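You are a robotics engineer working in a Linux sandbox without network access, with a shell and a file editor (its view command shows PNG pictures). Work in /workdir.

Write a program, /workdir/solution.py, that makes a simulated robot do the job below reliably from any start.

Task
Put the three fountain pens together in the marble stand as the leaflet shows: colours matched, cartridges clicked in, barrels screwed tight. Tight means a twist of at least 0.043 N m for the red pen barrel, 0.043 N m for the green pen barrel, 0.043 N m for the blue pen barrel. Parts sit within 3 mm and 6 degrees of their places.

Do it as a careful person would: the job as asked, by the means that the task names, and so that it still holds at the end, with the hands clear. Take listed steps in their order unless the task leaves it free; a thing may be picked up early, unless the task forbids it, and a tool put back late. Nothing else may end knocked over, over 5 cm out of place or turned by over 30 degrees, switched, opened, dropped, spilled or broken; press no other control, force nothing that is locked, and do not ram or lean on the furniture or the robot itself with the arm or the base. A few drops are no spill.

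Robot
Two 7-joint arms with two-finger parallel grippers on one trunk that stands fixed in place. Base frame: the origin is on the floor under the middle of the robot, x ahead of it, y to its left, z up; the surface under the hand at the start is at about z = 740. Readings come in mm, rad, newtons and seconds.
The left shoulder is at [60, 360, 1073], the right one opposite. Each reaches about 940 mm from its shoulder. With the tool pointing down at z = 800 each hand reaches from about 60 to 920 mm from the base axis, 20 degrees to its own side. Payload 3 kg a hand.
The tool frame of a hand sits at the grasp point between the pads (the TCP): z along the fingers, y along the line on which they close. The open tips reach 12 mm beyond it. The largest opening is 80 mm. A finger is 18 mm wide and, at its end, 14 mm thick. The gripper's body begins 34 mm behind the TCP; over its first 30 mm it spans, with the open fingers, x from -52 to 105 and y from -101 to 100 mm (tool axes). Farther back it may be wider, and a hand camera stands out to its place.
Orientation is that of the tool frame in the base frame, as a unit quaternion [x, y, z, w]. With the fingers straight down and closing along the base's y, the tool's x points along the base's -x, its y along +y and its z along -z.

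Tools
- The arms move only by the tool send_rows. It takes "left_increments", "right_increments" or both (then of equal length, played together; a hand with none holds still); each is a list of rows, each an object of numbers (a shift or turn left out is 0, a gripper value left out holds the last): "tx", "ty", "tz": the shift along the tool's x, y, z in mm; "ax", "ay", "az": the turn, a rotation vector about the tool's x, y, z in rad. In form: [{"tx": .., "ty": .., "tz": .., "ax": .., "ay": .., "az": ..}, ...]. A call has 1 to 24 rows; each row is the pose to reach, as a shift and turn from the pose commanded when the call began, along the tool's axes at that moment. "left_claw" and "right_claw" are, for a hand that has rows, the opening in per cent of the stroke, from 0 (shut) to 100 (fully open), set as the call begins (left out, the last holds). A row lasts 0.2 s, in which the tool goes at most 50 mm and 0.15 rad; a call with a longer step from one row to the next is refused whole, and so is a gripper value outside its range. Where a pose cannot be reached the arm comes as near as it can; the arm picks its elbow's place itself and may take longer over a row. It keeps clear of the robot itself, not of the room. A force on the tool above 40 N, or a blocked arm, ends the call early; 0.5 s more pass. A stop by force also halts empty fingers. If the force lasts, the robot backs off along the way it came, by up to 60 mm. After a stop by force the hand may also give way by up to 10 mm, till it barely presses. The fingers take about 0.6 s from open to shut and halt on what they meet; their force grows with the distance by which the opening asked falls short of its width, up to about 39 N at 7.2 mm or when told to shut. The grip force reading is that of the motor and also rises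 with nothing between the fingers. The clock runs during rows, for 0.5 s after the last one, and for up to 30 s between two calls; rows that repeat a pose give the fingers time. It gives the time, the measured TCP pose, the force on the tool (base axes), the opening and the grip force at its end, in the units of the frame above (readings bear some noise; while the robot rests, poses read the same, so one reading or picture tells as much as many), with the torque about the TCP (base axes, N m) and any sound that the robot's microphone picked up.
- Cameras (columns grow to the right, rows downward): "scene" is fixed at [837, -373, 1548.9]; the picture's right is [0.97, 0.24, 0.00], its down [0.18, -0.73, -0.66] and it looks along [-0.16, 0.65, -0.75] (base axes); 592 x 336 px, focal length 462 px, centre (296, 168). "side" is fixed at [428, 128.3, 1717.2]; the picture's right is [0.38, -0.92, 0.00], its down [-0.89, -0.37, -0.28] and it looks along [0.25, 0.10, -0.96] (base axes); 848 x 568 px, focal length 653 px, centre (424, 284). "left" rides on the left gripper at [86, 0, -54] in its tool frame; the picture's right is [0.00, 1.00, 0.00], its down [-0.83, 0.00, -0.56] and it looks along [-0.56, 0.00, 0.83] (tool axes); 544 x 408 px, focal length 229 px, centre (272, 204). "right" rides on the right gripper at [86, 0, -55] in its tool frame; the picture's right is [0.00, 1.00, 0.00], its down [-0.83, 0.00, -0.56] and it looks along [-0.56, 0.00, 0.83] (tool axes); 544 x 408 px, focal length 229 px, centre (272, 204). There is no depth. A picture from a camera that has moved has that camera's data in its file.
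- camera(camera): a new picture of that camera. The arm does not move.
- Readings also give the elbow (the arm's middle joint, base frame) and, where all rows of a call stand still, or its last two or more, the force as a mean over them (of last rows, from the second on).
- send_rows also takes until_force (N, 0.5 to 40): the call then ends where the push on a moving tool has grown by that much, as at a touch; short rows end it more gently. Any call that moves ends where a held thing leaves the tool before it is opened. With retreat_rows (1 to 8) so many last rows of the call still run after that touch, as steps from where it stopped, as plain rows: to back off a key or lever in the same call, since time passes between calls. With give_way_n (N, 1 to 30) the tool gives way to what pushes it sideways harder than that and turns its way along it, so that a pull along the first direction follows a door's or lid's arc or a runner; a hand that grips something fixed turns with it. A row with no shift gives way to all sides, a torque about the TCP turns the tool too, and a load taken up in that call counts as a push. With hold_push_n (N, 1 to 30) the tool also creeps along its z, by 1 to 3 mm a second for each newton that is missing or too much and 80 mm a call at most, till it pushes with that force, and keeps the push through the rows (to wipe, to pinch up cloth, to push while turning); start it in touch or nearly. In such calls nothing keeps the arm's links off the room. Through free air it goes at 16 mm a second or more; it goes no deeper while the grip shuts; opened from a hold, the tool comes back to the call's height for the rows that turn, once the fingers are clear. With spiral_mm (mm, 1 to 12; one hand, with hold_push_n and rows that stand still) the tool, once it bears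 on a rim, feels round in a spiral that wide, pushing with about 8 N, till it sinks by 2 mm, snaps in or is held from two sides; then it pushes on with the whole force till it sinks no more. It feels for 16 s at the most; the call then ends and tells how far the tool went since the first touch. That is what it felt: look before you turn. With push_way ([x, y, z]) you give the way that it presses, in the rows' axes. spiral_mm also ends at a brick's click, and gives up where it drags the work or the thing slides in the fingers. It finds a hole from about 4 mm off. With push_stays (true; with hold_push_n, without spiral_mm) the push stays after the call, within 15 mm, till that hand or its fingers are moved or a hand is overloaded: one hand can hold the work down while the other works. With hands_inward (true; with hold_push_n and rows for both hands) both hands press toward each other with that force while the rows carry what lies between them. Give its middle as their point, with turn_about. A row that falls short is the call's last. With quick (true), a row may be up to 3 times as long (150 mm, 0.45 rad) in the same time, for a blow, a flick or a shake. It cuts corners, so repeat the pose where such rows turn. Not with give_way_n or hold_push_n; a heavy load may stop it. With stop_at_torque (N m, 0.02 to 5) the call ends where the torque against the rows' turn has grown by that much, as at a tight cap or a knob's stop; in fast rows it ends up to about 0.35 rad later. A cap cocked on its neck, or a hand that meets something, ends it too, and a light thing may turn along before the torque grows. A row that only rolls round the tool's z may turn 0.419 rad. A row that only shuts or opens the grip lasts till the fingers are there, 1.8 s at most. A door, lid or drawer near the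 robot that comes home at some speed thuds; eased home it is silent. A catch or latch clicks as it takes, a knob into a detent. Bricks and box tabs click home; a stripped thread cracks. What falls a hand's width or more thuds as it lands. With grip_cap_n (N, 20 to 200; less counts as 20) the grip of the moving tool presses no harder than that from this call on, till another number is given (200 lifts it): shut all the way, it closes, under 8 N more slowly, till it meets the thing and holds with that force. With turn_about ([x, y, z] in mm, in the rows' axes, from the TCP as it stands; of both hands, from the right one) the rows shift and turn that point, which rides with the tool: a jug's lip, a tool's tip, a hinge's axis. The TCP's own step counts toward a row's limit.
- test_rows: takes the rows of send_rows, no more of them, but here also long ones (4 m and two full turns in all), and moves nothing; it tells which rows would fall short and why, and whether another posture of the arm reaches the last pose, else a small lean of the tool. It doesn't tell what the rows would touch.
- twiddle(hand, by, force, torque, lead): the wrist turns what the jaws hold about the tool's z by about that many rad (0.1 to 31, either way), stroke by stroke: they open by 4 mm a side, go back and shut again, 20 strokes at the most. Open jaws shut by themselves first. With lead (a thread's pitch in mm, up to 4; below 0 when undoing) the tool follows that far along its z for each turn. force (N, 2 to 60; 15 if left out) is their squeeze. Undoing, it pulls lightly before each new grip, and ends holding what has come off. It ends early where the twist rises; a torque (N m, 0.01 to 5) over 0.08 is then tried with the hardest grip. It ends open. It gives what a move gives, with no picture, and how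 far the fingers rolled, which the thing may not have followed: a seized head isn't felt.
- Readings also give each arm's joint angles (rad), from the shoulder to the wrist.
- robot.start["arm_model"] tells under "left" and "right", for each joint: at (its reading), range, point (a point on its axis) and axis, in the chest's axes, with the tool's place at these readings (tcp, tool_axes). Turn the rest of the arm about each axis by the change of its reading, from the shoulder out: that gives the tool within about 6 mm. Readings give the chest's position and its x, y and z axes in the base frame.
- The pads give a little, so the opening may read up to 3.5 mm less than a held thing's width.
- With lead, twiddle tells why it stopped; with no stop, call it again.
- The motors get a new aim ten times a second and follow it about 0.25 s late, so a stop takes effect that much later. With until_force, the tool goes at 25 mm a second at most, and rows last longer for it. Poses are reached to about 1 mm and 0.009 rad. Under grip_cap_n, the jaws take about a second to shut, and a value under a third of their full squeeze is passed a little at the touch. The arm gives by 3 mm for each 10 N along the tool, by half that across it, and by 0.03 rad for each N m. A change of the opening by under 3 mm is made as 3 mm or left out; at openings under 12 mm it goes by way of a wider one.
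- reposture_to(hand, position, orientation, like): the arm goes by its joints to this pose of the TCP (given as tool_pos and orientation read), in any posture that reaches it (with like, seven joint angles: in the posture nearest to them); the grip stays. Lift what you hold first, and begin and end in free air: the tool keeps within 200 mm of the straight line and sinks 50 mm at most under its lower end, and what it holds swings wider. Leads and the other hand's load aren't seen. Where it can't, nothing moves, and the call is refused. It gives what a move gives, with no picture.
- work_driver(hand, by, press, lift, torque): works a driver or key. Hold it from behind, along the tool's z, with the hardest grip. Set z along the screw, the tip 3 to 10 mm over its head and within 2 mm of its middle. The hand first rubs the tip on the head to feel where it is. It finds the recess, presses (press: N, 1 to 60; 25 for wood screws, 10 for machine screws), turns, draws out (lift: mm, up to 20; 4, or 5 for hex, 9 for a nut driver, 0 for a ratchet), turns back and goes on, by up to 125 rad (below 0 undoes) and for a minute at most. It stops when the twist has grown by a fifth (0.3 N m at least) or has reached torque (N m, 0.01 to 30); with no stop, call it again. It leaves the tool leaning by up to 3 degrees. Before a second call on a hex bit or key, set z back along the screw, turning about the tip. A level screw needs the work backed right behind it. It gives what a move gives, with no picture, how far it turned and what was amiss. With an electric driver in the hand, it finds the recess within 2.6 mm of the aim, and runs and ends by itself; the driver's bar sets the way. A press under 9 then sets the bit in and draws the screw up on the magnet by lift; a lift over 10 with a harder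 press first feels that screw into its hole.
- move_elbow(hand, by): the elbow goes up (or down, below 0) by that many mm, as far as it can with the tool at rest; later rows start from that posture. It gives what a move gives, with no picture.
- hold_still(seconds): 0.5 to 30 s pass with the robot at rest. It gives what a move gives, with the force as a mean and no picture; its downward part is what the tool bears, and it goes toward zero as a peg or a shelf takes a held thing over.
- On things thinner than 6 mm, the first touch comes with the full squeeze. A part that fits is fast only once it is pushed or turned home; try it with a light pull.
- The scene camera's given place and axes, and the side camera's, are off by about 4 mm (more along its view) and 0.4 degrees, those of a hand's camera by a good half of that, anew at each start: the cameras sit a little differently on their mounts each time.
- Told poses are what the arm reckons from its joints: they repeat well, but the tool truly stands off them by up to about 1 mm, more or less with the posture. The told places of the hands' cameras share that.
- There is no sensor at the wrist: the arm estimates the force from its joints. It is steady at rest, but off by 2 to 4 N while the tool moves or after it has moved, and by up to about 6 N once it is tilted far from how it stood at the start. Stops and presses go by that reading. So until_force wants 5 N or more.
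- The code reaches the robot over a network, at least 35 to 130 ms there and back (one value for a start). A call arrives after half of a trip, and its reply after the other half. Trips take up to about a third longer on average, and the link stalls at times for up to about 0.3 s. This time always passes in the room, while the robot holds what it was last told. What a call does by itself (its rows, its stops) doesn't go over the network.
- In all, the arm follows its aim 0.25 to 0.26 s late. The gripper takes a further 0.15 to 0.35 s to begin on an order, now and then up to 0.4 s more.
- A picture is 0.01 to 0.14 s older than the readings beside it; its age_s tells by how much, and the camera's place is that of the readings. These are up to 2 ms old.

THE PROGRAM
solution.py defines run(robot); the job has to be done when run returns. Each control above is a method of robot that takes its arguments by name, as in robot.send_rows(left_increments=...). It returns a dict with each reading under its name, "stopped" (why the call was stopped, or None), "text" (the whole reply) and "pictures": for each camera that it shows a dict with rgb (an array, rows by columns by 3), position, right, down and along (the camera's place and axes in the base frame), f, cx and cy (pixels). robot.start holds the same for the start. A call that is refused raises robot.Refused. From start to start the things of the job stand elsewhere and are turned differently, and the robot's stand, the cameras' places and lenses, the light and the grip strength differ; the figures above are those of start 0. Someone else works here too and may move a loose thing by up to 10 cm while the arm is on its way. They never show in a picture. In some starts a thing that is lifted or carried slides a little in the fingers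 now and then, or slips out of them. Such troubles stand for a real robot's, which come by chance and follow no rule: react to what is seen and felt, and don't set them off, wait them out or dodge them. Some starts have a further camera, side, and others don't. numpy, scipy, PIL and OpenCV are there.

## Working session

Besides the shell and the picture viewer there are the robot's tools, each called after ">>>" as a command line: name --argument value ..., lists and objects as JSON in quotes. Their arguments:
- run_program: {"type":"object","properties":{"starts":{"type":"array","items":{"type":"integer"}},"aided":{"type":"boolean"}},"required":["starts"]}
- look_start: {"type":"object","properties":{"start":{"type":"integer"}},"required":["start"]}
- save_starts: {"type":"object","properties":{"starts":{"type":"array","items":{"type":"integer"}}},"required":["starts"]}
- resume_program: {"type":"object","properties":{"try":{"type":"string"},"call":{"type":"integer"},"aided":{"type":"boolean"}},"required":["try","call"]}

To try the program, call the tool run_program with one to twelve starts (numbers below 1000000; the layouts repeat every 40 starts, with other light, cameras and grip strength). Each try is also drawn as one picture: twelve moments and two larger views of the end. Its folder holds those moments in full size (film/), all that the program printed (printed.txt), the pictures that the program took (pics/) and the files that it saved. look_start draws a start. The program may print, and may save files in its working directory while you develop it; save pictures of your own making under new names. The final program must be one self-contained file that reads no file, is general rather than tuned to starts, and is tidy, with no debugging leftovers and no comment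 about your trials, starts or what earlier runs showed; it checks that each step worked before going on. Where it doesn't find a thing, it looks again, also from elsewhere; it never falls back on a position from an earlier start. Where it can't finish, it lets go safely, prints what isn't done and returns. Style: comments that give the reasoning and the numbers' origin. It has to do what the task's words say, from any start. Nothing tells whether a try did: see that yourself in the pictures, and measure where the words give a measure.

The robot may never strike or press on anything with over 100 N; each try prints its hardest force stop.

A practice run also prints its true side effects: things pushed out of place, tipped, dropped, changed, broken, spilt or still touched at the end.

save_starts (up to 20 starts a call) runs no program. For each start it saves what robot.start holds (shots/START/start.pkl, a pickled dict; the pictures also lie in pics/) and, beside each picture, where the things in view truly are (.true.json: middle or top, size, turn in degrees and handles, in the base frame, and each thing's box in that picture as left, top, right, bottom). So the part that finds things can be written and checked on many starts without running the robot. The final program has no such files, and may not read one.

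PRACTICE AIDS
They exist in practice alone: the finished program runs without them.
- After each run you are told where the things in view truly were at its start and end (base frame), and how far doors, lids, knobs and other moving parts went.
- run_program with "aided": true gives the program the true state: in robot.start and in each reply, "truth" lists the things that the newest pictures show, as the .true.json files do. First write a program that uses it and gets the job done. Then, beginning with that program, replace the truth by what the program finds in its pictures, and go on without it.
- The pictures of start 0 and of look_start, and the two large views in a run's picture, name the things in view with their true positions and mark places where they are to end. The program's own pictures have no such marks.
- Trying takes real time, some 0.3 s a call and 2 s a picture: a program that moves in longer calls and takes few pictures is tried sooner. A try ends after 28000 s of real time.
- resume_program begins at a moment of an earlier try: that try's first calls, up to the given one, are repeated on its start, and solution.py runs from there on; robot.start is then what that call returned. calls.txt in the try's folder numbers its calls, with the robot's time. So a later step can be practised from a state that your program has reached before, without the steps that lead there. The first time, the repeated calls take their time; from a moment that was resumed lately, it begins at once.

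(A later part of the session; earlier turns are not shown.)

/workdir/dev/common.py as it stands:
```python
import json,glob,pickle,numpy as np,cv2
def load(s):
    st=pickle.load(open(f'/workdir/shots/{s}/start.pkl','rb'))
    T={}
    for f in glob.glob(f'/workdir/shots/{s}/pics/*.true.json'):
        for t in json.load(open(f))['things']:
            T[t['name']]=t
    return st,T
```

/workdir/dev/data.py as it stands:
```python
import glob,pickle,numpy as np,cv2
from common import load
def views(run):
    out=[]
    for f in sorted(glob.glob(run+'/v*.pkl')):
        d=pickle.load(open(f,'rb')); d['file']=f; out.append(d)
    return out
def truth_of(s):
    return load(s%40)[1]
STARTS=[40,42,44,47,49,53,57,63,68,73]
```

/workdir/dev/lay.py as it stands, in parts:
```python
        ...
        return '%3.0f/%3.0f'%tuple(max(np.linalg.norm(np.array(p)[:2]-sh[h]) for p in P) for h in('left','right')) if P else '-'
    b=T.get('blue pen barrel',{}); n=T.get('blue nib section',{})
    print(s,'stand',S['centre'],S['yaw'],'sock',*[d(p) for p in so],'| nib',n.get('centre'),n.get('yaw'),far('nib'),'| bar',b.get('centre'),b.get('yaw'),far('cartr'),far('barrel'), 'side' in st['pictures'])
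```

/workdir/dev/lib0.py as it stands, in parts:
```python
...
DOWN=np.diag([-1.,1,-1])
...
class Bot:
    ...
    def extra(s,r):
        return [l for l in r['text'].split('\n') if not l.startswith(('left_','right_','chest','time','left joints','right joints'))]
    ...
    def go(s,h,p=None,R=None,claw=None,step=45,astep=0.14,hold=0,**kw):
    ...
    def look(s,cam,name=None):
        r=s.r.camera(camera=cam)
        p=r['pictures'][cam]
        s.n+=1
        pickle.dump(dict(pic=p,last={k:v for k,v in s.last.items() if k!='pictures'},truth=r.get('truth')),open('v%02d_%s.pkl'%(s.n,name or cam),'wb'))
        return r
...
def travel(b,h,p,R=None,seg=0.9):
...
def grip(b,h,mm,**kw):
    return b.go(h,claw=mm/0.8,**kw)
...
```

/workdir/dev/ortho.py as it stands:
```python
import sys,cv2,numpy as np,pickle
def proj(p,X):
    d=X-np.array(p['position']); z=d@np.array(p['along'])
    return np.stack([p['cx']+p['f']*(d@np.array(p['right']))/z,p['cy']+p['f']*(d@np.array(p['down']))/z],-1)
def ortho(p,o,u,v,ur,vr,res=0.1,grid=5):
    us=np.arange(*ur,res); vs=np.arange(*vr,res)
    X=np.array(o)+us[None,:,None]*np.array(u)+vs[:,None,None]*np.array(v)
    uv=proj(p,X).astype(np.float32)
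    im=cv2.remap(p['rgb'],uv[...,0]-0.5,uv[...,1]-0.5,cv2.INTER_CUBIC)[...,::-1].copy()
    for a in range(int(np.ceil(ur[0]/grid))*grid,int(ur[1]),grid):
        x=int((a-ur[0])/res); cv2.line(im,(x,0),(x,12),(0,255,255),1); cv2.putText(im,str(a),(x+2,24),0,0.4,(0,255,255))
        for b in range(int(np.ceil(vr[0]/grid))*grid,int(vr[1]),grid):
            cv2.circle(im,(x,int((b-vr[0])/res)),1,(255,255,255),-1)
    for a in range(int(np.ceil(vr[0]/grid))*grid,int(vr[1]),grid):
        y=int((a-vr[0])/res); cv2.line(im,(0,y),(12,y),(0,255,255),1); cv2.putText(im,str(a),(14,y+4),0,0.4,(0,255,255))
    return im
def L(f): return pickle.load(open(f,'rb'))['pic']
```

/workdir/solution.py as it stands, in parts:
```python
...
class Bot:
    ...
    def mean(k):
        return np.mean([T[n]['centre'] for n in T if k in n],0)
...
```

View /workdir/dev/m.png

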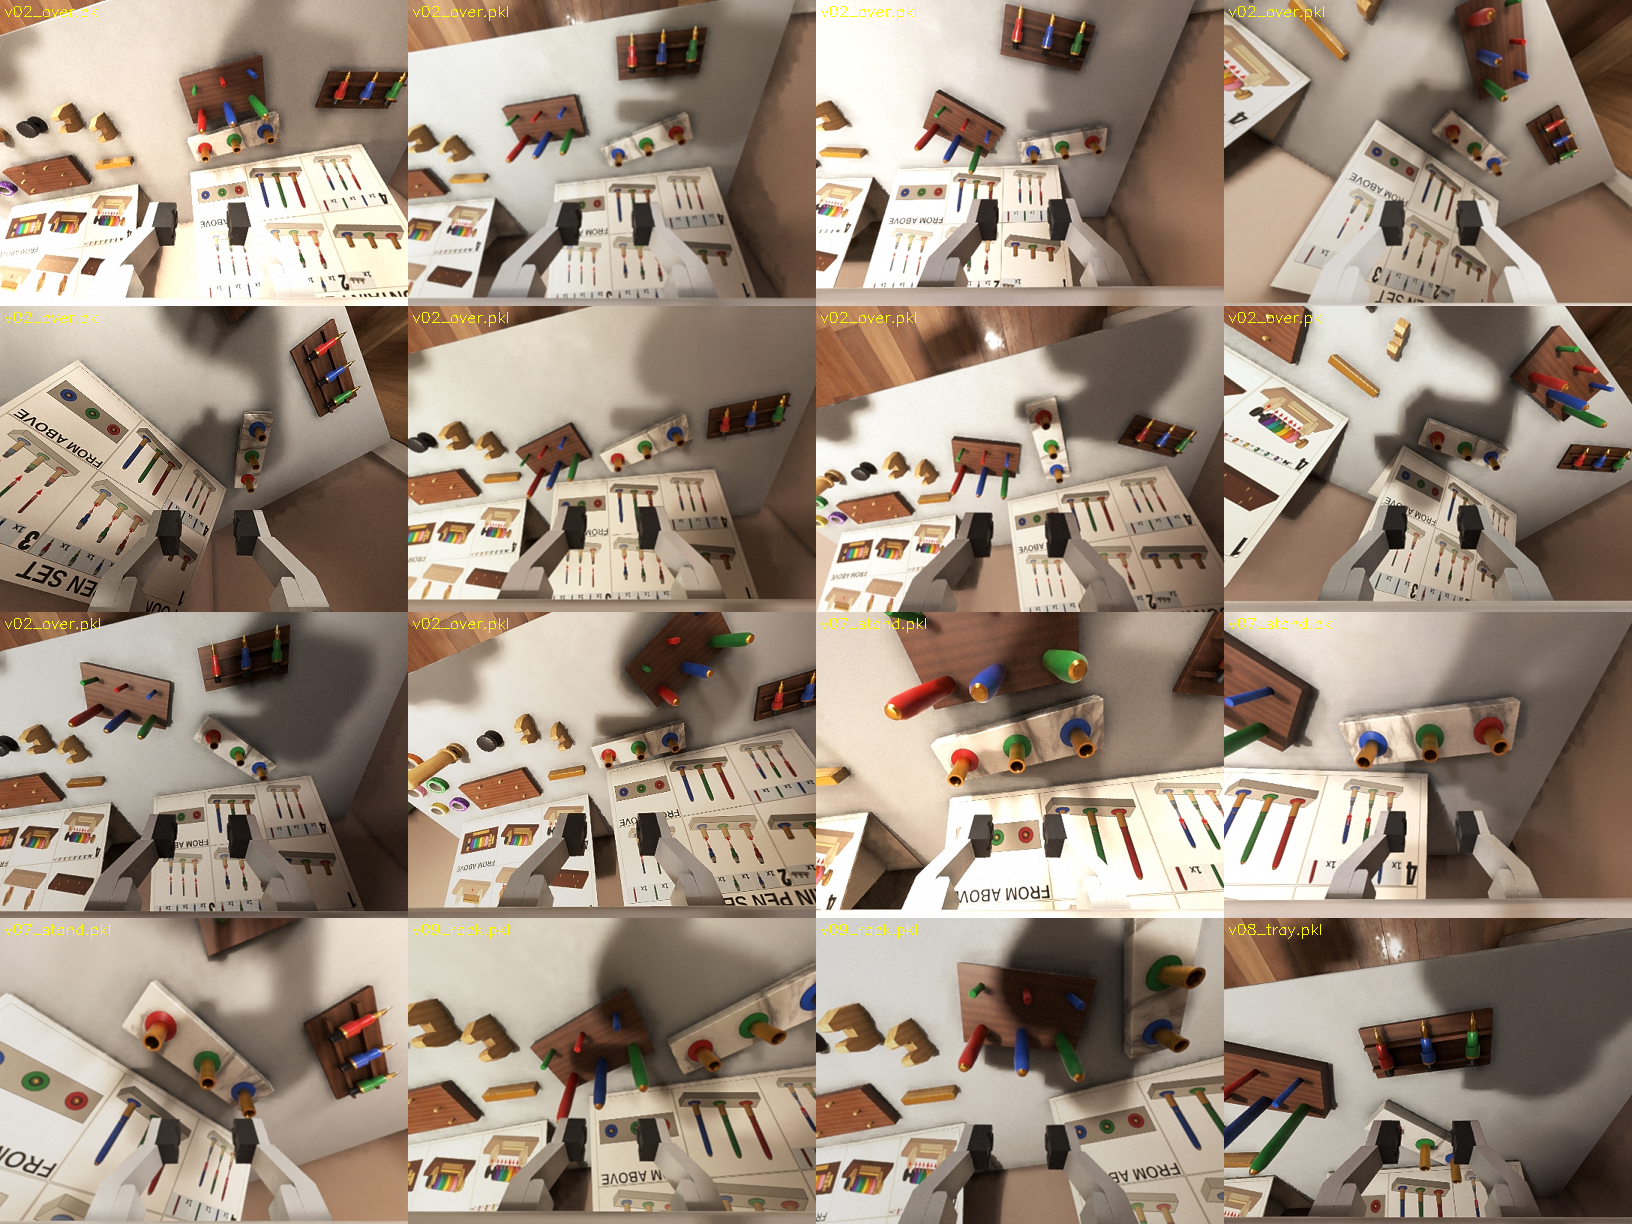

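```bash
cd /workdir/dev; cat > col.py <<'EOF'
from data import *
from ortho import proj
W=600
ims=[np.full((W,W,3),255,np.uint8) for i in range(2)]
def sc(i,x,y,xr,yr,c):
    u=((x-xr[0])/(xr[1]-xr[0])*W).astype(int); v=W-((y-yr[0])/(yr[1]-yr[0])*W).astype(int)
    ok=(u>=0)&(u<W)&(v>=0)&(v<W); ims[i][v[ok],u[ok]]=c
rng=np.random.default_rng(0)
def pl(v,c):
    v=v+8
    sc(0,np.log(v[:,0]/v[:,1]),np.log(v[:,2]/v[:,1]),(-1.5,2),(-1.75,1.75),c)
    sc(1,np.log(v[:,0]),np.log(v[:,0]*v[:,2]/v[:,1]**2),(2,5.6),(-1.5,2),c)
for s in STARTS:
    T=truth_of(s)
    for d in views(f'../runs/014_start{s}')[6:]:
        p=d['pic']; im=p['rgb'].astype(float)
        pl(im.reshape(-1,3)[rng.integers(0,im.shape[0]*im.shape[1],4000)],(150,150,150))
for s in STARTS:
    T=truth_of(s)
    for d in views(f'../runs/014_start{s}')[6:]:
        p=d['pic']; im=p['rgb'].astype(float)
        for c,col in(('red',(0,0,255)),('green',(0,160,0)),('blue',(255,0,0))):
            X=np.array(T[c+' pen barrel']['centre'])+np.c_[rng.uniform(-2,2,(60,2)),rng.uniform(-30,25,60)]
            X=np.r_[X,np.array(T[c+' nib section']['centre'])+rng.uniform(-2,2,(20,3))]
            uv=proj(p,X).astype(int); ok=(uv[:,0]>0)&(uv[:,0]<543)&(uv[:,1]>0)&(uv[:,1]<260)
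            if ok.any(): pl(im[uv[ok,1],uv[ok,0]],col)
for i,(xr,yr) in enumerate((((-1.5,2),(-1.75,1.75)),((2,5.6),(-1.5,2)))):
    for t in np.arange(-2,6,.5):
        u=int((t-xr[0])/(xr[1]-xr[0])*W); v=W-int((t-yr[0])/(yr[1]-yr[0])*W)
        cv2.line(ims[i],(u,0),(u,W),(220,220,220)); cv2.line(ims[i],(0,v),(W,v),(220,220,220)); cv2.putText(ims[i],str(t),(u,W-3),0,.4,(0,0,0)); cv2.putText(ims[i],str(t),(0,v),0,.4,(0,0,0))
cv2.imwrite('m.png',np.hstack(ims))
EOF
python3 col.py
```

```text
(no output)
```

View /workdir/dev/m.png

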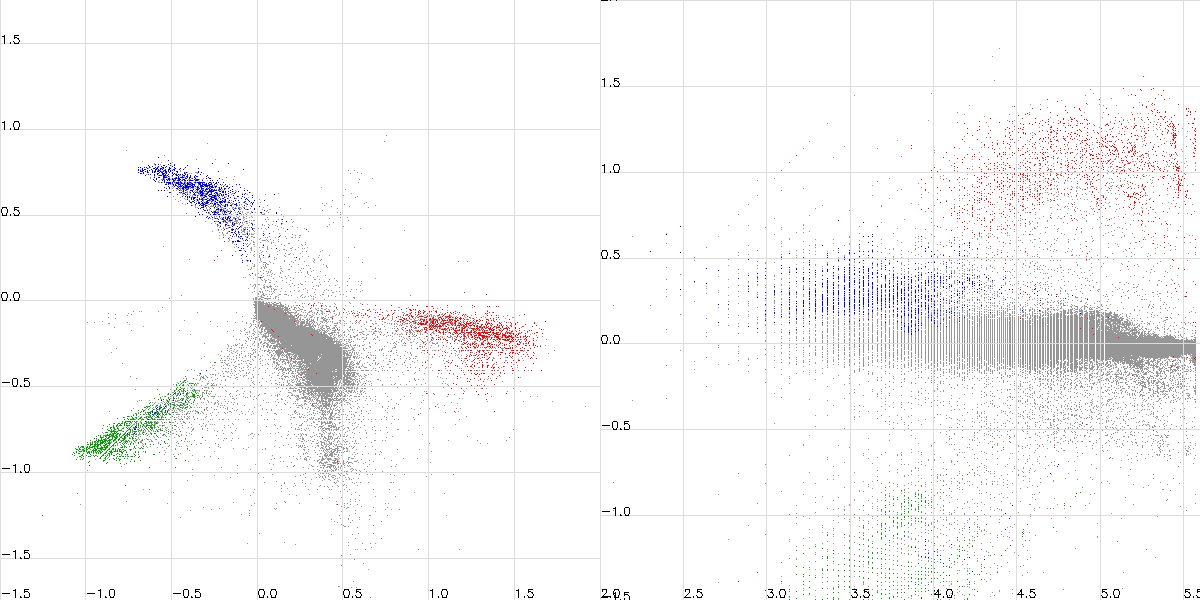

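```bash
cd /workdir/dev; cat > lay2.py <<'EOF'
from common import *
for s in range(40):
    st,T=load(s)
    rot=s in(7,9,23,35)
    n=np.array([.7071,.7071]) if rot else np.array([0,1.])
    lev=T.get('shop door lever'); wall=np.array(lev['pivot'][:2])@n if lev else np.nan
    S=T['marble pen stand']; u=np.array([np.cos(np.radians(S['yaw'])),np.sin(np.radians(S['yaw']))])
    so=max((np.array(S['centre'][:2])+u*k*68)@n for k in(-1,1))
    nb=max(np.array(T[k]['centre'][:2])@n for k in T if 'nib' in k)
    lf=T.get('leaflet')
    print(s,np.round(st['left_tool_pos']),np.round(st['right_tool_pos']),np.round(st['left_orientation'],2),'wall %.0f sock %.0f nib %.0f'%(wall,wall-so,wall-nb),lf and (lf['centre'],lf['yaw'],lf['size']))
EOF
python3 lay2.py | sed 's/\.0//g; s/  */ /g'; python3 -c "
from common import *
st,T=load(0)
for h in('left','right'): print(st['arm_model'][h]['range'])
print({k:(v['size'],v['centre']) for k,v in T.items() if k in('pen rest','peg block')})"
```

```text
0 [ 467. 273. 1073.] [ 620. -170. 1080.] [0. 1. 0. 0.] wall 552 sock 386 nib 144 None
1 [ 494. 318. 1050.] [ 664. -173. 1035.] [0. 1. 0. 0.] wall 552 sock 233 nib 287 None
2 [ 413. 328. 1081.] [ 430. -559. 988.] [ 0. 1. 0. -0.] wall 552 sock 219 nib 203 None
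3 [ 400. 440. 1064.] [ 663. -23. 1066.] [0. 1. 0. 0.] wall 602 sock 264 nib 149 None
4 [ 442. 514. 1011.] [484. -38. 992.] [0. 1. 0. 0.] wall 652 sock 162 nib 225 None
5 [ 467. 334. 1049.] [534. -88. 994.] [0. 1. 0. 0.] wall 552 sock 293 nib 226 None
6 [ 528. 378. 1015.] [ 591. -104. 1005.] [0. 1. 0. 0.] wall 552 sock 395 nib 203 None
7 [ 622. 146. 1057.] [ 422. -304. 989.] [ 0. 1. 0. -0.] wall 852 sock 336 nib 235 None
8 [ 458. 330. 1009.] [ 648. -199. 1061.] [0. 1. 0. 0.] wall 552 sock 480 nib 175 None
9 [ 661. 34. 1055.] [ 397. -344. 1028.] [0. 1. 0. 0.] wall 752 sock 187 nib 234 None
10 [ 460. 302. 1002.] [ 409. -37. 1065.] [0. 1. 0. 0.] wall nan sock nan nib nan None
11 [ 578. 365. 1034.] [ 420. -575. 988.] [0. 1. 0. 0.] wall 602 sock 309 nib 152 None
12 [ 544. 410. 1090.] [ 512. -114. 1086.] [0. 1. 0. 0.] wall 552 sock 312 nib 116 None
13 [ 517. 320. 1069.] [ 525. -91. 1026.] [0. 1. 0. 0.] wall 552 sock 317 nib 115 None
14 [ 363. 381. 1026.] [ 407. -56. 1086.] [0. 1. 0. 0.] wall 602 sock 208 nib 208 None
15 [ 440. 420. 1015.] [ 531. 22. 1013.] [0. 1. 0. 0.] wall 652 sock 212 nib 166 None
16 [ 449. 342. 1040.] [ 516. -122. 1075.] [0. 1. 0. 0.] wall 552 sock 354 nib 172 None
17 [ 554. 394. 1011.] [ 508. -106. 1090.] [ 0. 1. -0. 0.] wall 552 sock 408 nib 130 None
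18 [439. 296. 992.] [ 513. -125. 1019.] [0. 1. 0. 0.] wall 552 sock 375 nib 115 None
19 [ 513. 378. 1066.] [ 639. -178. 1088.] [0. 1. 0. 0.] wall 552 sock 273 nib 196 None
20 [536. 414. 991.] [ 479. -74. 1032.] [0. 1. 0. 0.] wall 652 sock 346 nib 165 None
21 [ 527. 350. 1001.] [ 538. -119. 1033.] [0. 1. 0. 0.] wall 602 sock 392 nib 203 None
22 [ 471. 408. 1092.] [ 576. -137. 1033.] [0. 1. 0. 0.] wall 552 sock 332 nib 146 None
23 [ 409. -36. 1061.] [ 342. -428. 1043.] [0. 1. 0. 0.] wall nan sock nan nib nan None
24 [582. 312. 998.] [ 621. -179. 1038.] [0. 1. 0. 0.] wall 552 sock 252 nib 267 None
25 [ 460. 458. 1014.] [ 485. 3. 1086.] [0. 1. 0. 0.] wall 602 sock 313 nib 102 None
26 [ 418. 334. 1009.] [ 569. -41. 1065.] [0. 1. 0. 0.] wall 652 sock 261 nib 258 None
27 [ 568. 390. 1018.] [ 630. -177. 1011.] [0. 1. 0. 0.] wall nan sock nan nib nan None
28 [ 591. 308. 1060.] [ 622. -160. 997.] [0. 1. 0. 0.] wall nan sock nan nib nan None
29 [ 560. 277. 1005.] [ 627. -108. 1042.] [0. 1. 0. 0.] wall 552 sock 297 nib 172 None
30 [ 624. 315. 1021.] [ 636. -238. 1072.] [0. 1. 0. 0.] wall 552 sock 469 nib 237 None
31 [ 518. 423. 1092.] [ 479. -75. 1005.] [0. 1. 0. 0.] wall 652 sock 367 nib 199 None
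32 [ 473. 363. 1027.] [ 559. -29. 1018.] [0. 1. 0. 0.] wall 602 sock 210 nib 290 None
33 [ 434. 304. 1051.] [ 626. -184. 1070.] [0. 1. 0. 0.] wall 552 sock 500 nib 196 None
34 [ 527. 305. 1077.] [ 674. -162. 1083.] [0. 1. 0. 0.] wall 552 sock 484 nib 212 None
35 [ 551. 18. 1043.] [ 443. -488. 1078.] [0. 1. 0. 0.] wall 652 sock 243 nib 168 None
36 [ 435. 384. 1030.] [4.850e+02 100e+00 178e+03] [0. 1. 0. 0.] wall 652 sock 422 nib 212 None
37 [ 526. 384. 1005.] [479. -75. 995.] [ 0. 1. 0. -0.] wall 552 sock 217 nib 233 None
38 [ 456. 377. 1038.] [480. -71. 992.] [0. 1. 0. 0.] wall 552 sock 128 nib 250 None
39 [571. 286. 989.] [ 616. -200. 1090.] [-0. 1. -0. 0.] wall 552 sock 485 nib 267 None
[[-2.86234, 2.86234], [-1.72788, 1.72788], [-2.86234, 2.86234], [0.10472, 3.03687], [-2.86234, 2.86234], [-0.57596, 3.12414], [-3.64774, 2.07694]]
[[-2.86234, 2.86234], [-1.72788, 1.72788], [-2.86234, 2.86234], [0.10472, 3.03687], [-2.86234, 2.86234], [-0.57596, 3.12414], [-3.64774, 2.07694]]
{}
```

```bash
cd /workdir/dev; cat > t.py <<'EOF'
from data import *
from ortho import *
ims=[]
for s,k in((53,7),(57,7),(40,7),(44,0)):
    p=views(f'../runs/014_start{s}')[k]['pic']
    im=ortho(p,[0,0,740],[0,1,0],[1,0,0],(250,750),(450,1050),res=1.2,grid=50)
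    ims.append(im)
cv2.imwrite('m.png',np.hstack(ims))
EOF
python3 t.py
```

```text
(no output)
```

View /workdir/dev/m.png

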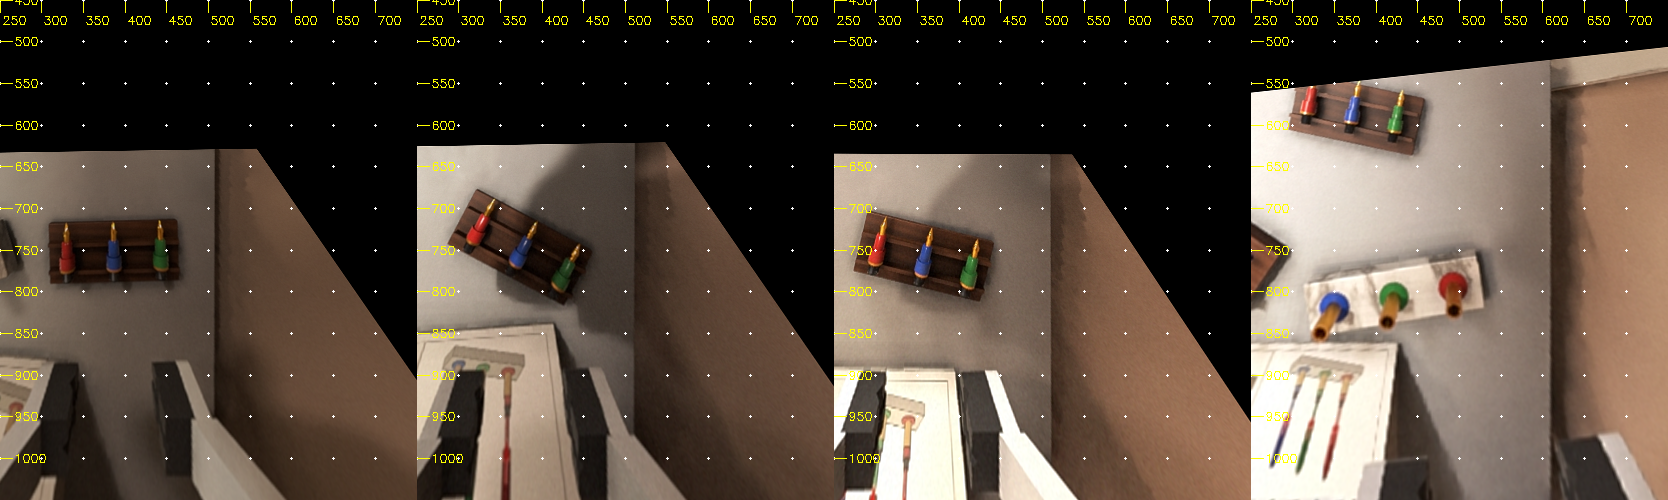

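```bash
cd /workdir; cat dev/kin.py dev/lib0.py > solution.py; sed -i "s/^        print('        q'.*$//" solution.py; cat >> solution.py <<'EOF'
Bot.say=lambda *a:None
def run(robot):
    b=Bot(robot)
    travel(b,'right',[480,-330,1080],DOWN)
    grip(b,'left',0)
    for x,z in((740,880),(640,880),(560,950),(500,1100),(450,1150)):
        travel(b,'left',[x,350,1050],DOWN)
        travel(b,'left',[x,370,z],DOWN)
        r=b.go('left',[x,470,z],until_force=8)
        print(x,z,r['left_tool_pos'],r['left_force'],r['left_moment'],r['left_elbow'],b.extra(r))
        b.look('left')
        b.go('left',[x,350,z])
    b.look('scene')
EOF
```

```text
(no output)
```

>>> run_program --starts '[13]' --aided true

```text
start 13: the program ran to its end; ended at 42 s after 28 calls; force stops 0; side effects: none; picture: runs/015_start13/film.png
truly, at the start (base frame, mm): marble pen stand middle [771.0, 170.0, 771.0], turned 107.0 degrees; red nib section middle [743.0, 337.0, 761.0], turned -88.0 degrees; green nib section middle [740.0, 437.0, 761.0], turned -88.0 degrees; blue nib section middle [741.0, 387.0, 761.0], turned -88.0 degrees; red ink cartridge middle [729.0, -46.0, 775.0], turned -165.0 degrees; red pen barrel middle [790.0, -81.0, 805.0], turned -165.0 degrees; green ink cartridge middle [742.0, -94.0, 775.0], turned -165.0 degrees; green pen barrel middle [764.0, 15.0, 805.0], turned -165.0 degrees; blue ink cartridge middle [716.0, 2.0, 775.0], turned -165.0 degrees; blue pen barrel middle [777.0, -33.0, 805.0], turned -165.0 degrees; shop door lever middle [389.0, 572.0, 1021.0], turned to -0.0 degrees (shut 0.0, open 40.0); dispenser cheek middle [705.0, -165.0, 766.0], turned -83.0 degrees; dispenser cheek middle [670.0, -225.0, 766.0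], turned -97.0 degrees; peg block middle [753.0, -39.0, 759.0], turned -75.0 degrees; spindle knob middle [670.0, -320.0, 756.0], turned 180.0 degrees; tape rail middle [800.0, -200.0, 752.0], turned -95.0 degrees
truly, at the end (base frame, mm): marble pen stand middle [771.0, 170.0, 771.0], turned 107.0 degrees; red nib section middle [743.0, 337.0, 761.0], turned -88.0 degrees; green nib section middle [740.0, 437.0, 761.0], turned -88.0 degrees; blue nib section middle [741.0, 387.0, 761.0], turned -88.0 degrees; red ink cartridge middle [729.0, -46.0, 775.0], turned -165.0 degrees; red pen barrel middle [790.0, -81.0, 805.0], turned -165.0 degrees; green ink cartridge middle [742.0, -94.0, 775.0], turned -165.0 degrees; green pen barrel middle [764.0, 15.0, 805.0], turned -165.0 degrees; blue ink cartridge middle [716.0, 2.0, 775.0], turned -165.0 degrees; blue pen barrel middle [777.0, -33.0, 805.0], turned -165.0 degrees; shop door lever middle [389.0, 572.0, 1021.0], turned to -0.0 degrees (shut 0.0, open 40.0); tape spindle middle [670.0, -420.0, 809.0], turned 180.0 degrees; spindle knob middle [670.0, -320.0, 756.0], turned 180.0 degrees; dispenser cheek middle [670.0, -225.0, 766.0], turned -97.0 degrees; dispenser cheek middle [705.0, -165.0, 766.0], turned -83.0 degrees; orange tape roll middle [665.0, -545.0, 747.0], turned 180.0 degrees
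truly, parts that move: shop door lever turns from 0 (shut) to 40 (open) degrees: -0 at the start, -0 to -0 on the way, -0 at the end; shop door turns from 0 (shut) to 100 (open) degrees: 0 at the start, 0 to 0 on the way, -0 at the end
740 880 [740.1, 449.6, 880.4] [1.9, 0.5, 0.8] [0.01, 0.15, 0.13] [311.9, 390.0, 1278.0] ["stopped in row 3 (left hand): the force on the tool changed by as much as was asked; the commanded pose now lies on the row's line, as far along as the tool got"]
640 880 [639.9, 449.5, 880.4] [-0.2, 0.5, -0.3] [-0.12, 0.02, 0.11] [253.0, 384.9, 1336.0] ["stopped in row 3 (left hand): the force on the tool changed by as much as was asked; the commanded pose now lies on the row's line, as far along as the tool got"]
560 950 [559.4, 435.8, 950.1] [0.1, -0.5, -0.4] [0.01, 0.13, 0.14] [156.0, 373.1, 1385.1] ["stopped in row 3 (left hand): the force on the tool changed by as much as was asked; the commanded pose now lies on the row's line, as far along as the tool got"]
500 1100 [499.7, 437.2, 1099.9] [-1.2, 0.0, -1.0] [-0.25, -0.11, -0.12] [33.9, 367.9, 1398.1] ["stopped in row 3 (left hand): the force on the tool changed by as much as was asked; the commanded pose now lies on the row's line, as far along as the tool got"]
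450 1150 [449.5, 451.3, 1149.9] [-1.2, -0.4, -1.3] [0.08, -0.05, 0.13] [-22.1, 363.1, 1389.0] ["stopped in row 3 (left hand): the force on the tool changed by as much as was asked; the commanded pose now lies on the row's line, as far along as the tool got"]
```

```bash
mkdir -p /workdir/src; cd /workdir/src; cat > a_head.py <<'EOF'
"""Assembles three fountain pens in their marble stand, in the leaflet's order.

All lengths are mm, angles rad, forces N, in the robot's base frame unless said otherwise.
"""
import itertools

import cv2
import numpy as np
from scipy.spatial.transform import Rotation

COLOURS = ('red', 'green', 'blue')
X, Y, UP = np.eye(3)
TABLE = 740.0                       # height of the work surface, from the task


class Trouble(Exception):
    """A step did not work out; the text says what was seen or felt."""


def turn(vector):
    return Rotation.from_rotvec(vector).as_matrix()


def turn_of(matrix):
    return Rotation.from_matrix(matrix).as_rotvec()


def norm(v):
    return float(np.linalg.norm(v))


def unit(v):
    return v / np.linalg.norm(v, axis=-1, keepdims=True)


def frame(z, x):
    """The axes with this z, and with x as near to the given one as can be."""
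    z = unit(np.asarray(z, float))
    x = unit(x - z * (z @ x))
    return np.array([x, np.cross(z, x), z]).T

EOF
cat > b_vision.py <<'EOF'

# ---------------------------------------------------------------------------------------------
# The kit. Every part is round, so it is given by its radius along its axis. The axis runs from
# the nib's end to the barrel's, and 0 is the part's middle.

# The coloured stretch of each part, as (place on the axis, radius). Only this is looked for:
# gold, black and white change too much with the light and with what lies behind them.
PAINT = {
    'section': [(-11.0, 5.5), (5.0, 5.5), (5.0, 7.5), (17.0, 7.5)],
    'cartridge': [(-23.0, 3.5), (30.0, 3.5), (30.0, 0.0)],
    'barrel': [(-44.0, 7.5), (25.0, 7.5), (41.0, 5.0)],
    'ring': [(0.0, 16.0), (4.0, 8.0)],
}
HALF_LENGTH = {'section': 31.0, 'cartridge': 30.0, 'barrel': 44.0}
RADIUS = {'section': 7.5, 'cartridge': 3.5, 'barrel': 7.5}
SOCKET_PITCH = 68.0                 # red, green and blue socket follow the stand's x
RING_HEIGHT = TABLE + 18.0          # the coloured rings lie on the marble


class Thing:
    """A part or the stand: its middle, its axes (z is its own axis) and its coloured shapes."""

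    def __init__(self, kind, colour, place, axes, sunk=0.0):
        self.kind, self.colour = kind, colour
        self.place, self.axes = np.array(place, float), np.array(axes, float)
        self.sunk = sunk            # so much of its lower end is hidden in a hole

    def __str__(self):
        return f'{self.colour} {self.kind}' if self.colour else self.kind

    def copy(self):
        return Thing(self.kind, self.colour, self.place, self.axes, self.sunk)

    def moved(self, step):
        """A copy that is shifted by step[:3] and turned by step[3:], along its own axes."""
        return Thing(self.kind, self.colour, self.place + self.axes @ step[:3],
                     self.axes @ turn(step[3:]), self.sunk)

    @property
    def axis(self):
        return self.axes[:, 2]

    def at(self, along):
        return self.place + along * self.axis

    def shapes(self):
        """(colour, offset, profile) of each coloured shape."""
        if self.kind == 'stand':
            return [(c, X * SOCKET_PITCH * (i - 1), PAINT['ring']) for i, c in enumerate(COLOURS)]
        low = self.sunk - HALF_LENGTH[self.kind]
        profile = PAINT[self.kind]
        first = max(i for i, (s, _) in enumerate(profile) if i == 0 or s <= low)
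        start = (max(low, profile[first][0]), profile[first][1])
        return [(self.colour, np.zeros(3), [start] + profile[first + 1:])]


# ---------------------------------------------------------------------------------------------
# Seeing

def sample(image, pixels):
    """The image's values at these points (pixel i has its middle at i + 0.5), 0 outside it."""
    flat = (pixels.reshape(-1, 2) - 0.5).astype(np.float32)
    rows = -(-len(flat) // 1024)    # cv2.remap takes maps of under 32768 a side
    grid = np.resize(flat, (rows, 1024, 2))
    values = cv2.remap(image, grid, None, cv2.INTER_LINEAR)
    return values.reshape(rows * 1024, -1)[:len(flat)].reshape(pixels.shape[:-1] + image.shape[2:])


class View:
    """One picture. mount is the camera's shift and turn off its told pose, in its own axes;
    it is shared by all pictures of that camera, so a calibration corrects earlier ones too."""

    def __init__(self, picture, mount):
        self.mount = mount
        self.told_place = np.array(picture['position'], float)
        self.told_axes = np.array([picture[k] for k in ('right', 'down', 'along')], float).T
        self.focal = picture['f']
        self.centre = np.array([picture['cx'], picture['cy']])
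        self.rgb = np.asarray(picture['rgb'], np.float32)
        # Ratios of the channels don't depend on brightness. Table, wood, marble and brass all
        # lie near ln(R/G) + ln(B/G) = 0 with R >= G >= B; each tint runs from 0 at that band's
        # edge to 1 at the paint's own ratio. Adding 8 grey levels quiets the grain in the dark.
        log = np.log(cv2.GaussianBlur(self.rgb, (0, 0), 0.6) + 8.0)
        r, b = log[..., 0] - log[..., 1], log[..., 2] - log[..., 1]
        self.tint = {'red': np.clip((np.minimum(r + b, r) - 0.22) / 0.4, 0, 1),
                     'green': np.clip(np.minimum(-r, -b) / 0.35, 0, 1),
                     'blue': np.clip((np.minimum(b, b - r) - 0.02) / 0.3, 0, 1)}

    def pose(self, step=np.zeros(6)):
        mount = self.mount + step
        return self.told_place + self.told_axes @ mount[:3], self.told_axes @ turn(mount[3:])

    def project(self, points, step=np.zeros(6)):
        place, axes = self.pose(step)
        local = (points - place) @ axes
        return self.centre + self.focal * local[..., :2] / np.maximum(local[..., 2:], 1e-3)

    def shows(self, pixels, margin=3.0):
        return np.all((pixels > margin) & (pixels < 2 * self.centre - margin), axis=-1)


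def outline(profile, eye, spacing):
    """Points on the edge of a round coloured shape seen from eye, both in the shape's axes,
    and beside each point one that lies a little inside the colour."""
    across = max(np.hypot(eye[0], eye[1]), 1e-6)
    bearing = np.arctan2(eye[1], eye[0])

    def point(s, r, phi):
        return np.stack(np.broadcast_arrays(r * np.cos(bearing + phi), r * np.sin(bearing + phi), s), -1)

    # Each band of the surface faces the eye within an angle +-seen around the eye's bearing.
    bands = list(zip(profile, profile[1:]))
    seen = [np.arccos(np.clip((r0 * (s1 - s0) + (r1 - r0) * (eye[2] - s0))
                              / max(across * (s1 - s0), 1e-9), -1, 1))
            for (s0, r0), (s1, r1) in bands]
    edge, along, inside = [], [], []
    for i, ((s0, r0), (s1, r1)) in enumerate(bands):
        if 0 < seen[i] < np.pi:     # the band's two flanks
            count = max(2, int((s1 - s0) / spacing))
            t = (np.arange(count) + 0.5) / count
            for phi in (seen[i], -seen[i]):
                s, r = s0 + t * (s1 - s0), r0 + t * (r1 - r0)
                edge.append(point(s, r, phi))
                along.append(point(s + 0.01 * (s1 - s0), r + 0.01 * (r1 - r0), phi))
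                inside.append(point(s, r, 0.7 * phi))
    for i, (s, r) in enumerate(profile):    # the arcs where a band in sight meets one that isn't
        below, above = ([0.0] + seen)[i], (seen + [0.0])[i]
        low, high = sorted((below, above))
        count = int(r * (high - low) / spacing + 0.5)
        if count:
            s_in, r_in = profile[i - 1 if below > above else i + 1]
            for side in (1, -1):
                phi = side * (low + (high - low) * (np.arange(count) + 0.5) / count)
                edge.append(point(s, r, phi))
                along.append(point(s, r, phi + 0.02))
                inside.append(point(s + 0.05 * (s_in - s), r + 0.05 * (r_in - r), phi))
    if not edge:
        return np.zeros((3, 0, 3))
    return np.array([np.concatenate(part) for part in (edge, along, inside)])


class Edges:
    """Where a view shows the edge of a thing's colour, searched across the expected outline."""

    def __init__(self, thing, view, reach):
        self.view = view
        eye = (view.pose()[0] - thing.place) @ thing.axes
        spacing = max(1.0, 1.5 * norm(eye) / view.focal)
        offsets = np.arange(-reach - 2.0, reach + 2.1, 0.5)
        points, normals, found, self.expected = [], [], [], 0
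        for colour, offset, profile in thing.shapes():
            local = outline(profile, eye - offset, spacing) + offset
            edge, along, inside = view.project(thing.place + local @ thing.axes.T)
            keep = view.shows(edge) & (np.abs(along - edge).sum(1) > 1e-6)
            if not keep.any():
                continue
            self.expected += keep.sum()
            edge, tangent = edge[keep], unit((along - edge)[keep])
            normal = tangent[:, ::-1] * [1, -1]
            normal *= np.where(((edge - inside[keep]) * normal).sum(1) < 0, -1, 1)[:, None]
            # The colour ends where the tint drops most, the nearer place winning a tie.
            tint = sample(view.tint[colour], edge[:, None] + offsets[:, None] * normal[:, None])
            drop = tint[:, :-8] - tint[:, 8:]
            steep = tint[:, 3:-5] - tint[:, 5:-3]
            best = np.argmax(drop + steep - 0.3 * np.abs(offsets[4:-4]) / reach, axis=1)
            good = drop[np.arange(len(best)), best] > 0.3
            rough = edge + offsets[4:-4][best, None] * normal
            # The tint's edge shifts with the background's brightness. The half-way mix of the
            # two sides' colours doesn't, and the sum of the mix across the edge gives its place.
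            cut = sample(view.rgb, rough[:, None] + np.linspace(-2.5, 2.5, 11)[:, None] * normal[:, None])
            inner, outer = cut[:, :2].mean(1), cut[:, -2:].mean(1)
            contrast = inner - outer
            mix = ((cut - outer[:, None]) * contrast[:, None]).sum(2) / ((contrast ** 2).sum(1)[:, None] + 1)
            shift = 0.5 * np.clip(mix[:, 2:-2], 0, 1).sum(1) - 1.75
            points.append(local[0][keep][good])
            normals.append(normal[good])
            found.append((rough + shift[:, None] * normal)[good])
        self.points, self.normals, self.found = (
            np.concatenate(a) if a else np.zeros((0, n))
            for a, n in ((points, 3), (normals, 2), (found, 2)))

    def misses(self, thing, camera_step=np.zeros(6)):
        """How many pixels the thing's outline lies outside each edge that was found."""
        pixels = self.view.project(thing.place + self.points @ thing.axes.T, camera_step)
        return ((pixels - self.found) * self.normals).sum(1)


def agreement(thing, views):
    """The share of the thing's outline that the views show within a pixel of where it should be."""
    edges = [Edges(thing, view, 2.0) for view in views]
    hits = sum((np.abs(e.misses(thing)) < 1.0).sum() for e in edges)
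    return hits / max(sum(e.expected for e in edges), 20)


def fit(things, leeways, views, mount_leeway=None, reaches=(7.0, 4.0, 2.0, 2.0)):
    """Moves the things till their outlines lie on the edges in the views. A leeway holds the
    likely error of each of the six numbers of Thing.moved. With mount_leeway, the mount of the
    views' camera is fitted along with them."""
    leeway = np.concatenate(list(leeways) + [np.full(6, 1e-9) if mount_leeway is None else mount_leeway])
    steps = np.zeros((len(things) + 1, 6))
    probe = np.diag([0.05] * 3 + [5e-4] * 3)
    for reach in reaches:
        edges = [(i, Edges(thing.moved(steps[i]), view, reach))
                 for i, thing in enumerate(things) for view in views]
        for _ in range(3):
            matrix = np.diag(leeway ** -2.0)
            pull = matrix @ steps.ravel()
            for i, edge in edges:
                if not len(edge.points):
                    continue
                now = things[i].moved(steps[i])
                miss = edge.misses(now)
                slope = np.zeros((len(miss), len(things) + 1, 6))
                for k, nudge in enumerate(probe):
                    slope[:, i, k] = (edge.misses(things[i].moved(steps[i] + nudge)) - miss) / nudge[k]
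                    if mount_leeway is not None:
                        slope[:, -1, k] = (edge.misses(now, nudge) - miss) / nudge[k]
                slope = slope.reshape(len(miss), -1)
                # Cauchy weights shed hidden and wrong edges. Neighbouring edge points err alike,
                # so each counts as if it were off by 1.5 pixels.
                weight = 1 / (1 + (miss / (0.3 * reach)) ** 2) / 1.5 ** 2
                matrix += slope.T @ (weight[:, None] * slope)
                pull += slope.T @ (weight * miss)
            change = -np.linalg.solve(matrix, pull).reshape(-1, 6)
            steps += change
            if mount_leeway is not None:
                views[0].mount += change[-1]
    return [thing.moved(step) for thing, step in zip(things, steps)]


def likeness(thing, places, views):
    """For each of the places: how much more the thing's colour shows inside its outline than
    beside it if it stood there, in the worse of the two views that show it best."""
    scores = []
    for view in views:
        inner, outer = [], []
        for colour, offset, profile in thing.shapes():
            middles = places + thing.axes @ offset
            (s0, r0), (s1, _) = profile[0], profile[-1]
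            if thing.kind == 'stand':
                around = np.array([turn(UP * a)[:, 0] for a in np.arange(8) * np.pi / 4])
                inside, beside = (middles[:, None] + r * around for r in (r0 - 3.0, r0 + 5.0))
            else:
                inside = middles[:, None] + np.linspace(s0 + 2, s1 - 2, 6)[:, None] * thing.axis
                aside = unit(np.cross(thing.axis, inside - view.pose()[0]) + 1e-9)
                aside *= RADIUS[thing.kind] + 3.0
                ends = middles[:, None] + np.array([s0 - 9.0, s1 + 9.0])[:, None] * thing.axis
                beside = np.concatenate([inside + aside, inside - aside, ends, ends], axis=1)
            inner.append(sample(view.tint[colour], view.project(inside)).mean(1))
            outer.append(sample(view.tint[colour], view.project(beside)).mean(1))
        scores.append(np.mean(inner, 0) - np.mean(outer, 0) - np.std(inner, 0))
    return np.sort(scores, axis=0)[-min(2, len(views))]


def search(poses, views, middle, span, count=4):
    """The likeliest few places, within span of middle, for a thing in one of these poses.
    Each pose is a Thing at the right height. Drawings on the leaflet fall away where there
    are two views, as they don't lie at that height in both."""
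    steps = np.arange(-span, span, 2.5)
    grid = np.stack(np.meshgrid(steps + middle[0], steps + middle[1], [0.0]), -1).reshape(-1, 3)
    colour, _, profile = poses[0].shapes()[len(poses[0].shapes()) // 2]
    near = [cv2.dilate(view.tint[colour], np.ones((15, 15) if poses[0].kind == 'stand' else (3, 3)))
            for view in views]
    core = (profile[0][0] + profile[-1][0]) / 2
    found, spots = [], {}
    for pose in poses:
        height = round(pose.at(core)[2], 1)
        if height not in spots:     # only where the middle of its colour falls on that colour
            hits = sum(sample(image, view.project(grid + height * UP)) > 0.5
                       for image, view in zip(near, views))
            spots[height] = grid[hits >= min(2, len(views))] + height * UP
        if len(spots[height]):
            places = spots[height] - core * pose.axis
            score = likeness(pose, places, views)
            found += [(score[i], pose, places[i]) for i in np.argsort(-score)[:40] if score[i] > 0.2]
    best = []
    for score, pose, place in sorted(found, key=lambda item: -item[0]):
        if len(best) < count and all(norm(place - b.place) > 8 or pose.axis @ b.axis < 0 for b in best):
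            best.append(Thing(pose.kind, pose.colour, place, pose.axes, pose.sunk))
    return best

EOF
cd ../dev; cat > vt.py <<'EOF'
import sys,time
from data import *
exec(open('../src/a_head.py').read()+open('../src/b_vision.py').read())
def true_things(T):
    out=[]
    S=T['marble pen stand']; out.append(Thing('stand',None,[*S['centre'][:2],RING_HEIGHT],turn(UP*np.radians(S['yaw']))))
    for c in COLOURS:
        n=T[c+' nib section']; a=np.radians(n['yaw']+90)
        out.append(Thing('section',c,[*n['centre'][:2],761.3],frame([np.cos(a),np.sin(a),0],UP)))
        out.append(Thing('cartridge',c,T[c+' ink cartridge']['centre'],np.eye(3),16.))
        out.append(Thing('barrel',c,T[c+' pen barrel']['centre'],np.eye(3)))
    return out
def leeway(t):
    if t.kind=='stand': return np.array([9,9,.5,.002,.002,.1])
    if abs(t.axis[2])<.5: return np.array([.7,9,9,.2,.01,1e-6])
    return np.array([9,9,.7,.01,.01,1e-6])
def draw(view,things,sc=3,crop=None):
    im=cv2.resize(view.rgb[...,::-1].astype(np.uint8),None,fx=sc,fy=sc,interpolation=cv2.INTER_CUBIC)
    for t in things:
        e=Edges(t,view,2.0)
        eye=(view.pose()[0]-t.place)@t.axes
        for c,o,pr in t.shapes():
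            for p in view.project(t.place+(outline(pr,eye-o,1.0)[0]+o)@t.axes.T):
                if abs(p).max()<2000: cv2.circle(im,tuple((p*sc).astype(int).tolist()),0,(255,255,0),-1)
        for p in e.found: cv2.circle(im,tuple((p*sc).astype(int).tolist()),1,(0,255,255),-1)
    if crop: im=im[crop[1]*sc:crop[3]*sc,crop[0]*sc:crop[2]*sc]
    return im
if __name__=='__main__':
    res={}
    for s in STARTS:
        t0=time.time()
        mount=np.zeros(6); V=[View(d['pic'],mount) for d in views(f'../runs/014_start{s}')]
        T=true_things(truth_of(s))
        F=fit(T,[leeway(t) for t in T],V,np.array([2.5]*3+[.005]*3))
        res[s]=(mount,[(f.place,f.axes) for f in F])
        E=np.array([f.place-t.place for f,t in zip(F,T)])
        print(s,'mount',mount[:3].round(2),np.degrees(mount[3:]).round(2),'err mean',E.mean(0).round(2),'sd',E.std(0).round(2),'agree',' '.join('%.2f'%agreement(f,V) for f in F),'%.1fs'%(time.time()-t0))
        if s==44: cv2.imwrite('m.png',np.vstack([draw(V[k],F,3,(20,0,524,250)) for k in (6,7,8)]))
    pickle.dump(res,open('cal.pkl','wb'))
EOF
python3 vt.py
```

```text
40 mount [ 0.79 -1.7   1.95] [-0.04  0.09  0.26] err mean [ 1.1   0.48 -0.12] sd [0.42 0.41 0.87] agree 0.49 0.62 0.97 0.75 0.51 0.89 0.71 0.59 0.91 0.70 0.9s
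42 mount [ 3.41 -0.22  2.17] [ 0.21 -0.   -0.11] err mean [-1.74 -0.91 -0.18] sd [0.35 0.34 0.93] agree 0.58 0.62 0.91 0.65 0.63 0.78 0.74 0.62 0.86 0.70 0.8s
44 mount [-2.86  0.8  -1.59] [-0.07  0.32  0.13] err mean [ 1.86  0.54 -0.22] sd [0.33 0.32 0.99] agree 0.56 0.62 0.94 0.72 0.61 0.84 0.77 0.60 0.97 0.79 0.7s
47 mount [-2.1   2.23  5.62] [-0.03  0.08  0.21] err mean [ 0.54 -0.69 -0.14] sd [0.33 0.4  0.96] agree 0.58 0.59 0.82 0.77 0.57 0.85 0.75 0.60 0.96 0.72 0.8s
49 mount [-2.26  0.34  4.45] [ 0.05 -0.1   0.14] err mean [-0.44  0.25 -0.11] sd [0.48 0.42 0.77] agree 0.51 0.54 0.95 0.72 0.55 0.98 0.82 0.56 0.96 0.74 0.7s
53 mount [-0.01  0.44  1.23] [ 0.19  0.09 -0.13] err mean [-1.85 -0.56 -0.2 ] sd [0.31 0.58 0.93] agree 0.59 0.66 0.93 0.54 0.59 0.74 0.71 0.67 0.94 0.65 0.7s
57 mount [ 0.17 -2.02  5.02] [ 0.22  0.13 -0.43] err mean [-0.47 -0.18 -0.17] sd [0.73 0.34 0.97] agree 0.56 0.67 0.98 0.71 0.58 0.80 0.70 0.67 0.98 0.82 0.7s
63 mount [-3.1   1.81  2.95] [ 0.07  0.15 -0.05] err mean [-0.94 -0.24 -0.13] sd [0.42 0.48 0.67] agree 0.56 0.54 0.91 0.79 0.50 0.95 0.76 0.62 0.82 0.84 0.5s
68 mount [0.83 0.47 3.26] [ 0.35  0.12 -0.25] err mean [ 1.46 -0.01 -0.17] sd [0.33 0.11 0.98] agree 0.50 0.64 0.97 0.62 0.62 0.84 0.68 0.64 0.97 0.63 0.6s
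73 mount [-0.36 -0.43  1.24] [0.08 0.26 0.14] err mean [-1.65  0.46 -0.12] sd [0.5  0.34 1.01] agree 0.54 0.59 0.98 0.81 0.58 0.97 0.80 0.59 0.97 0.74 0.7s
```

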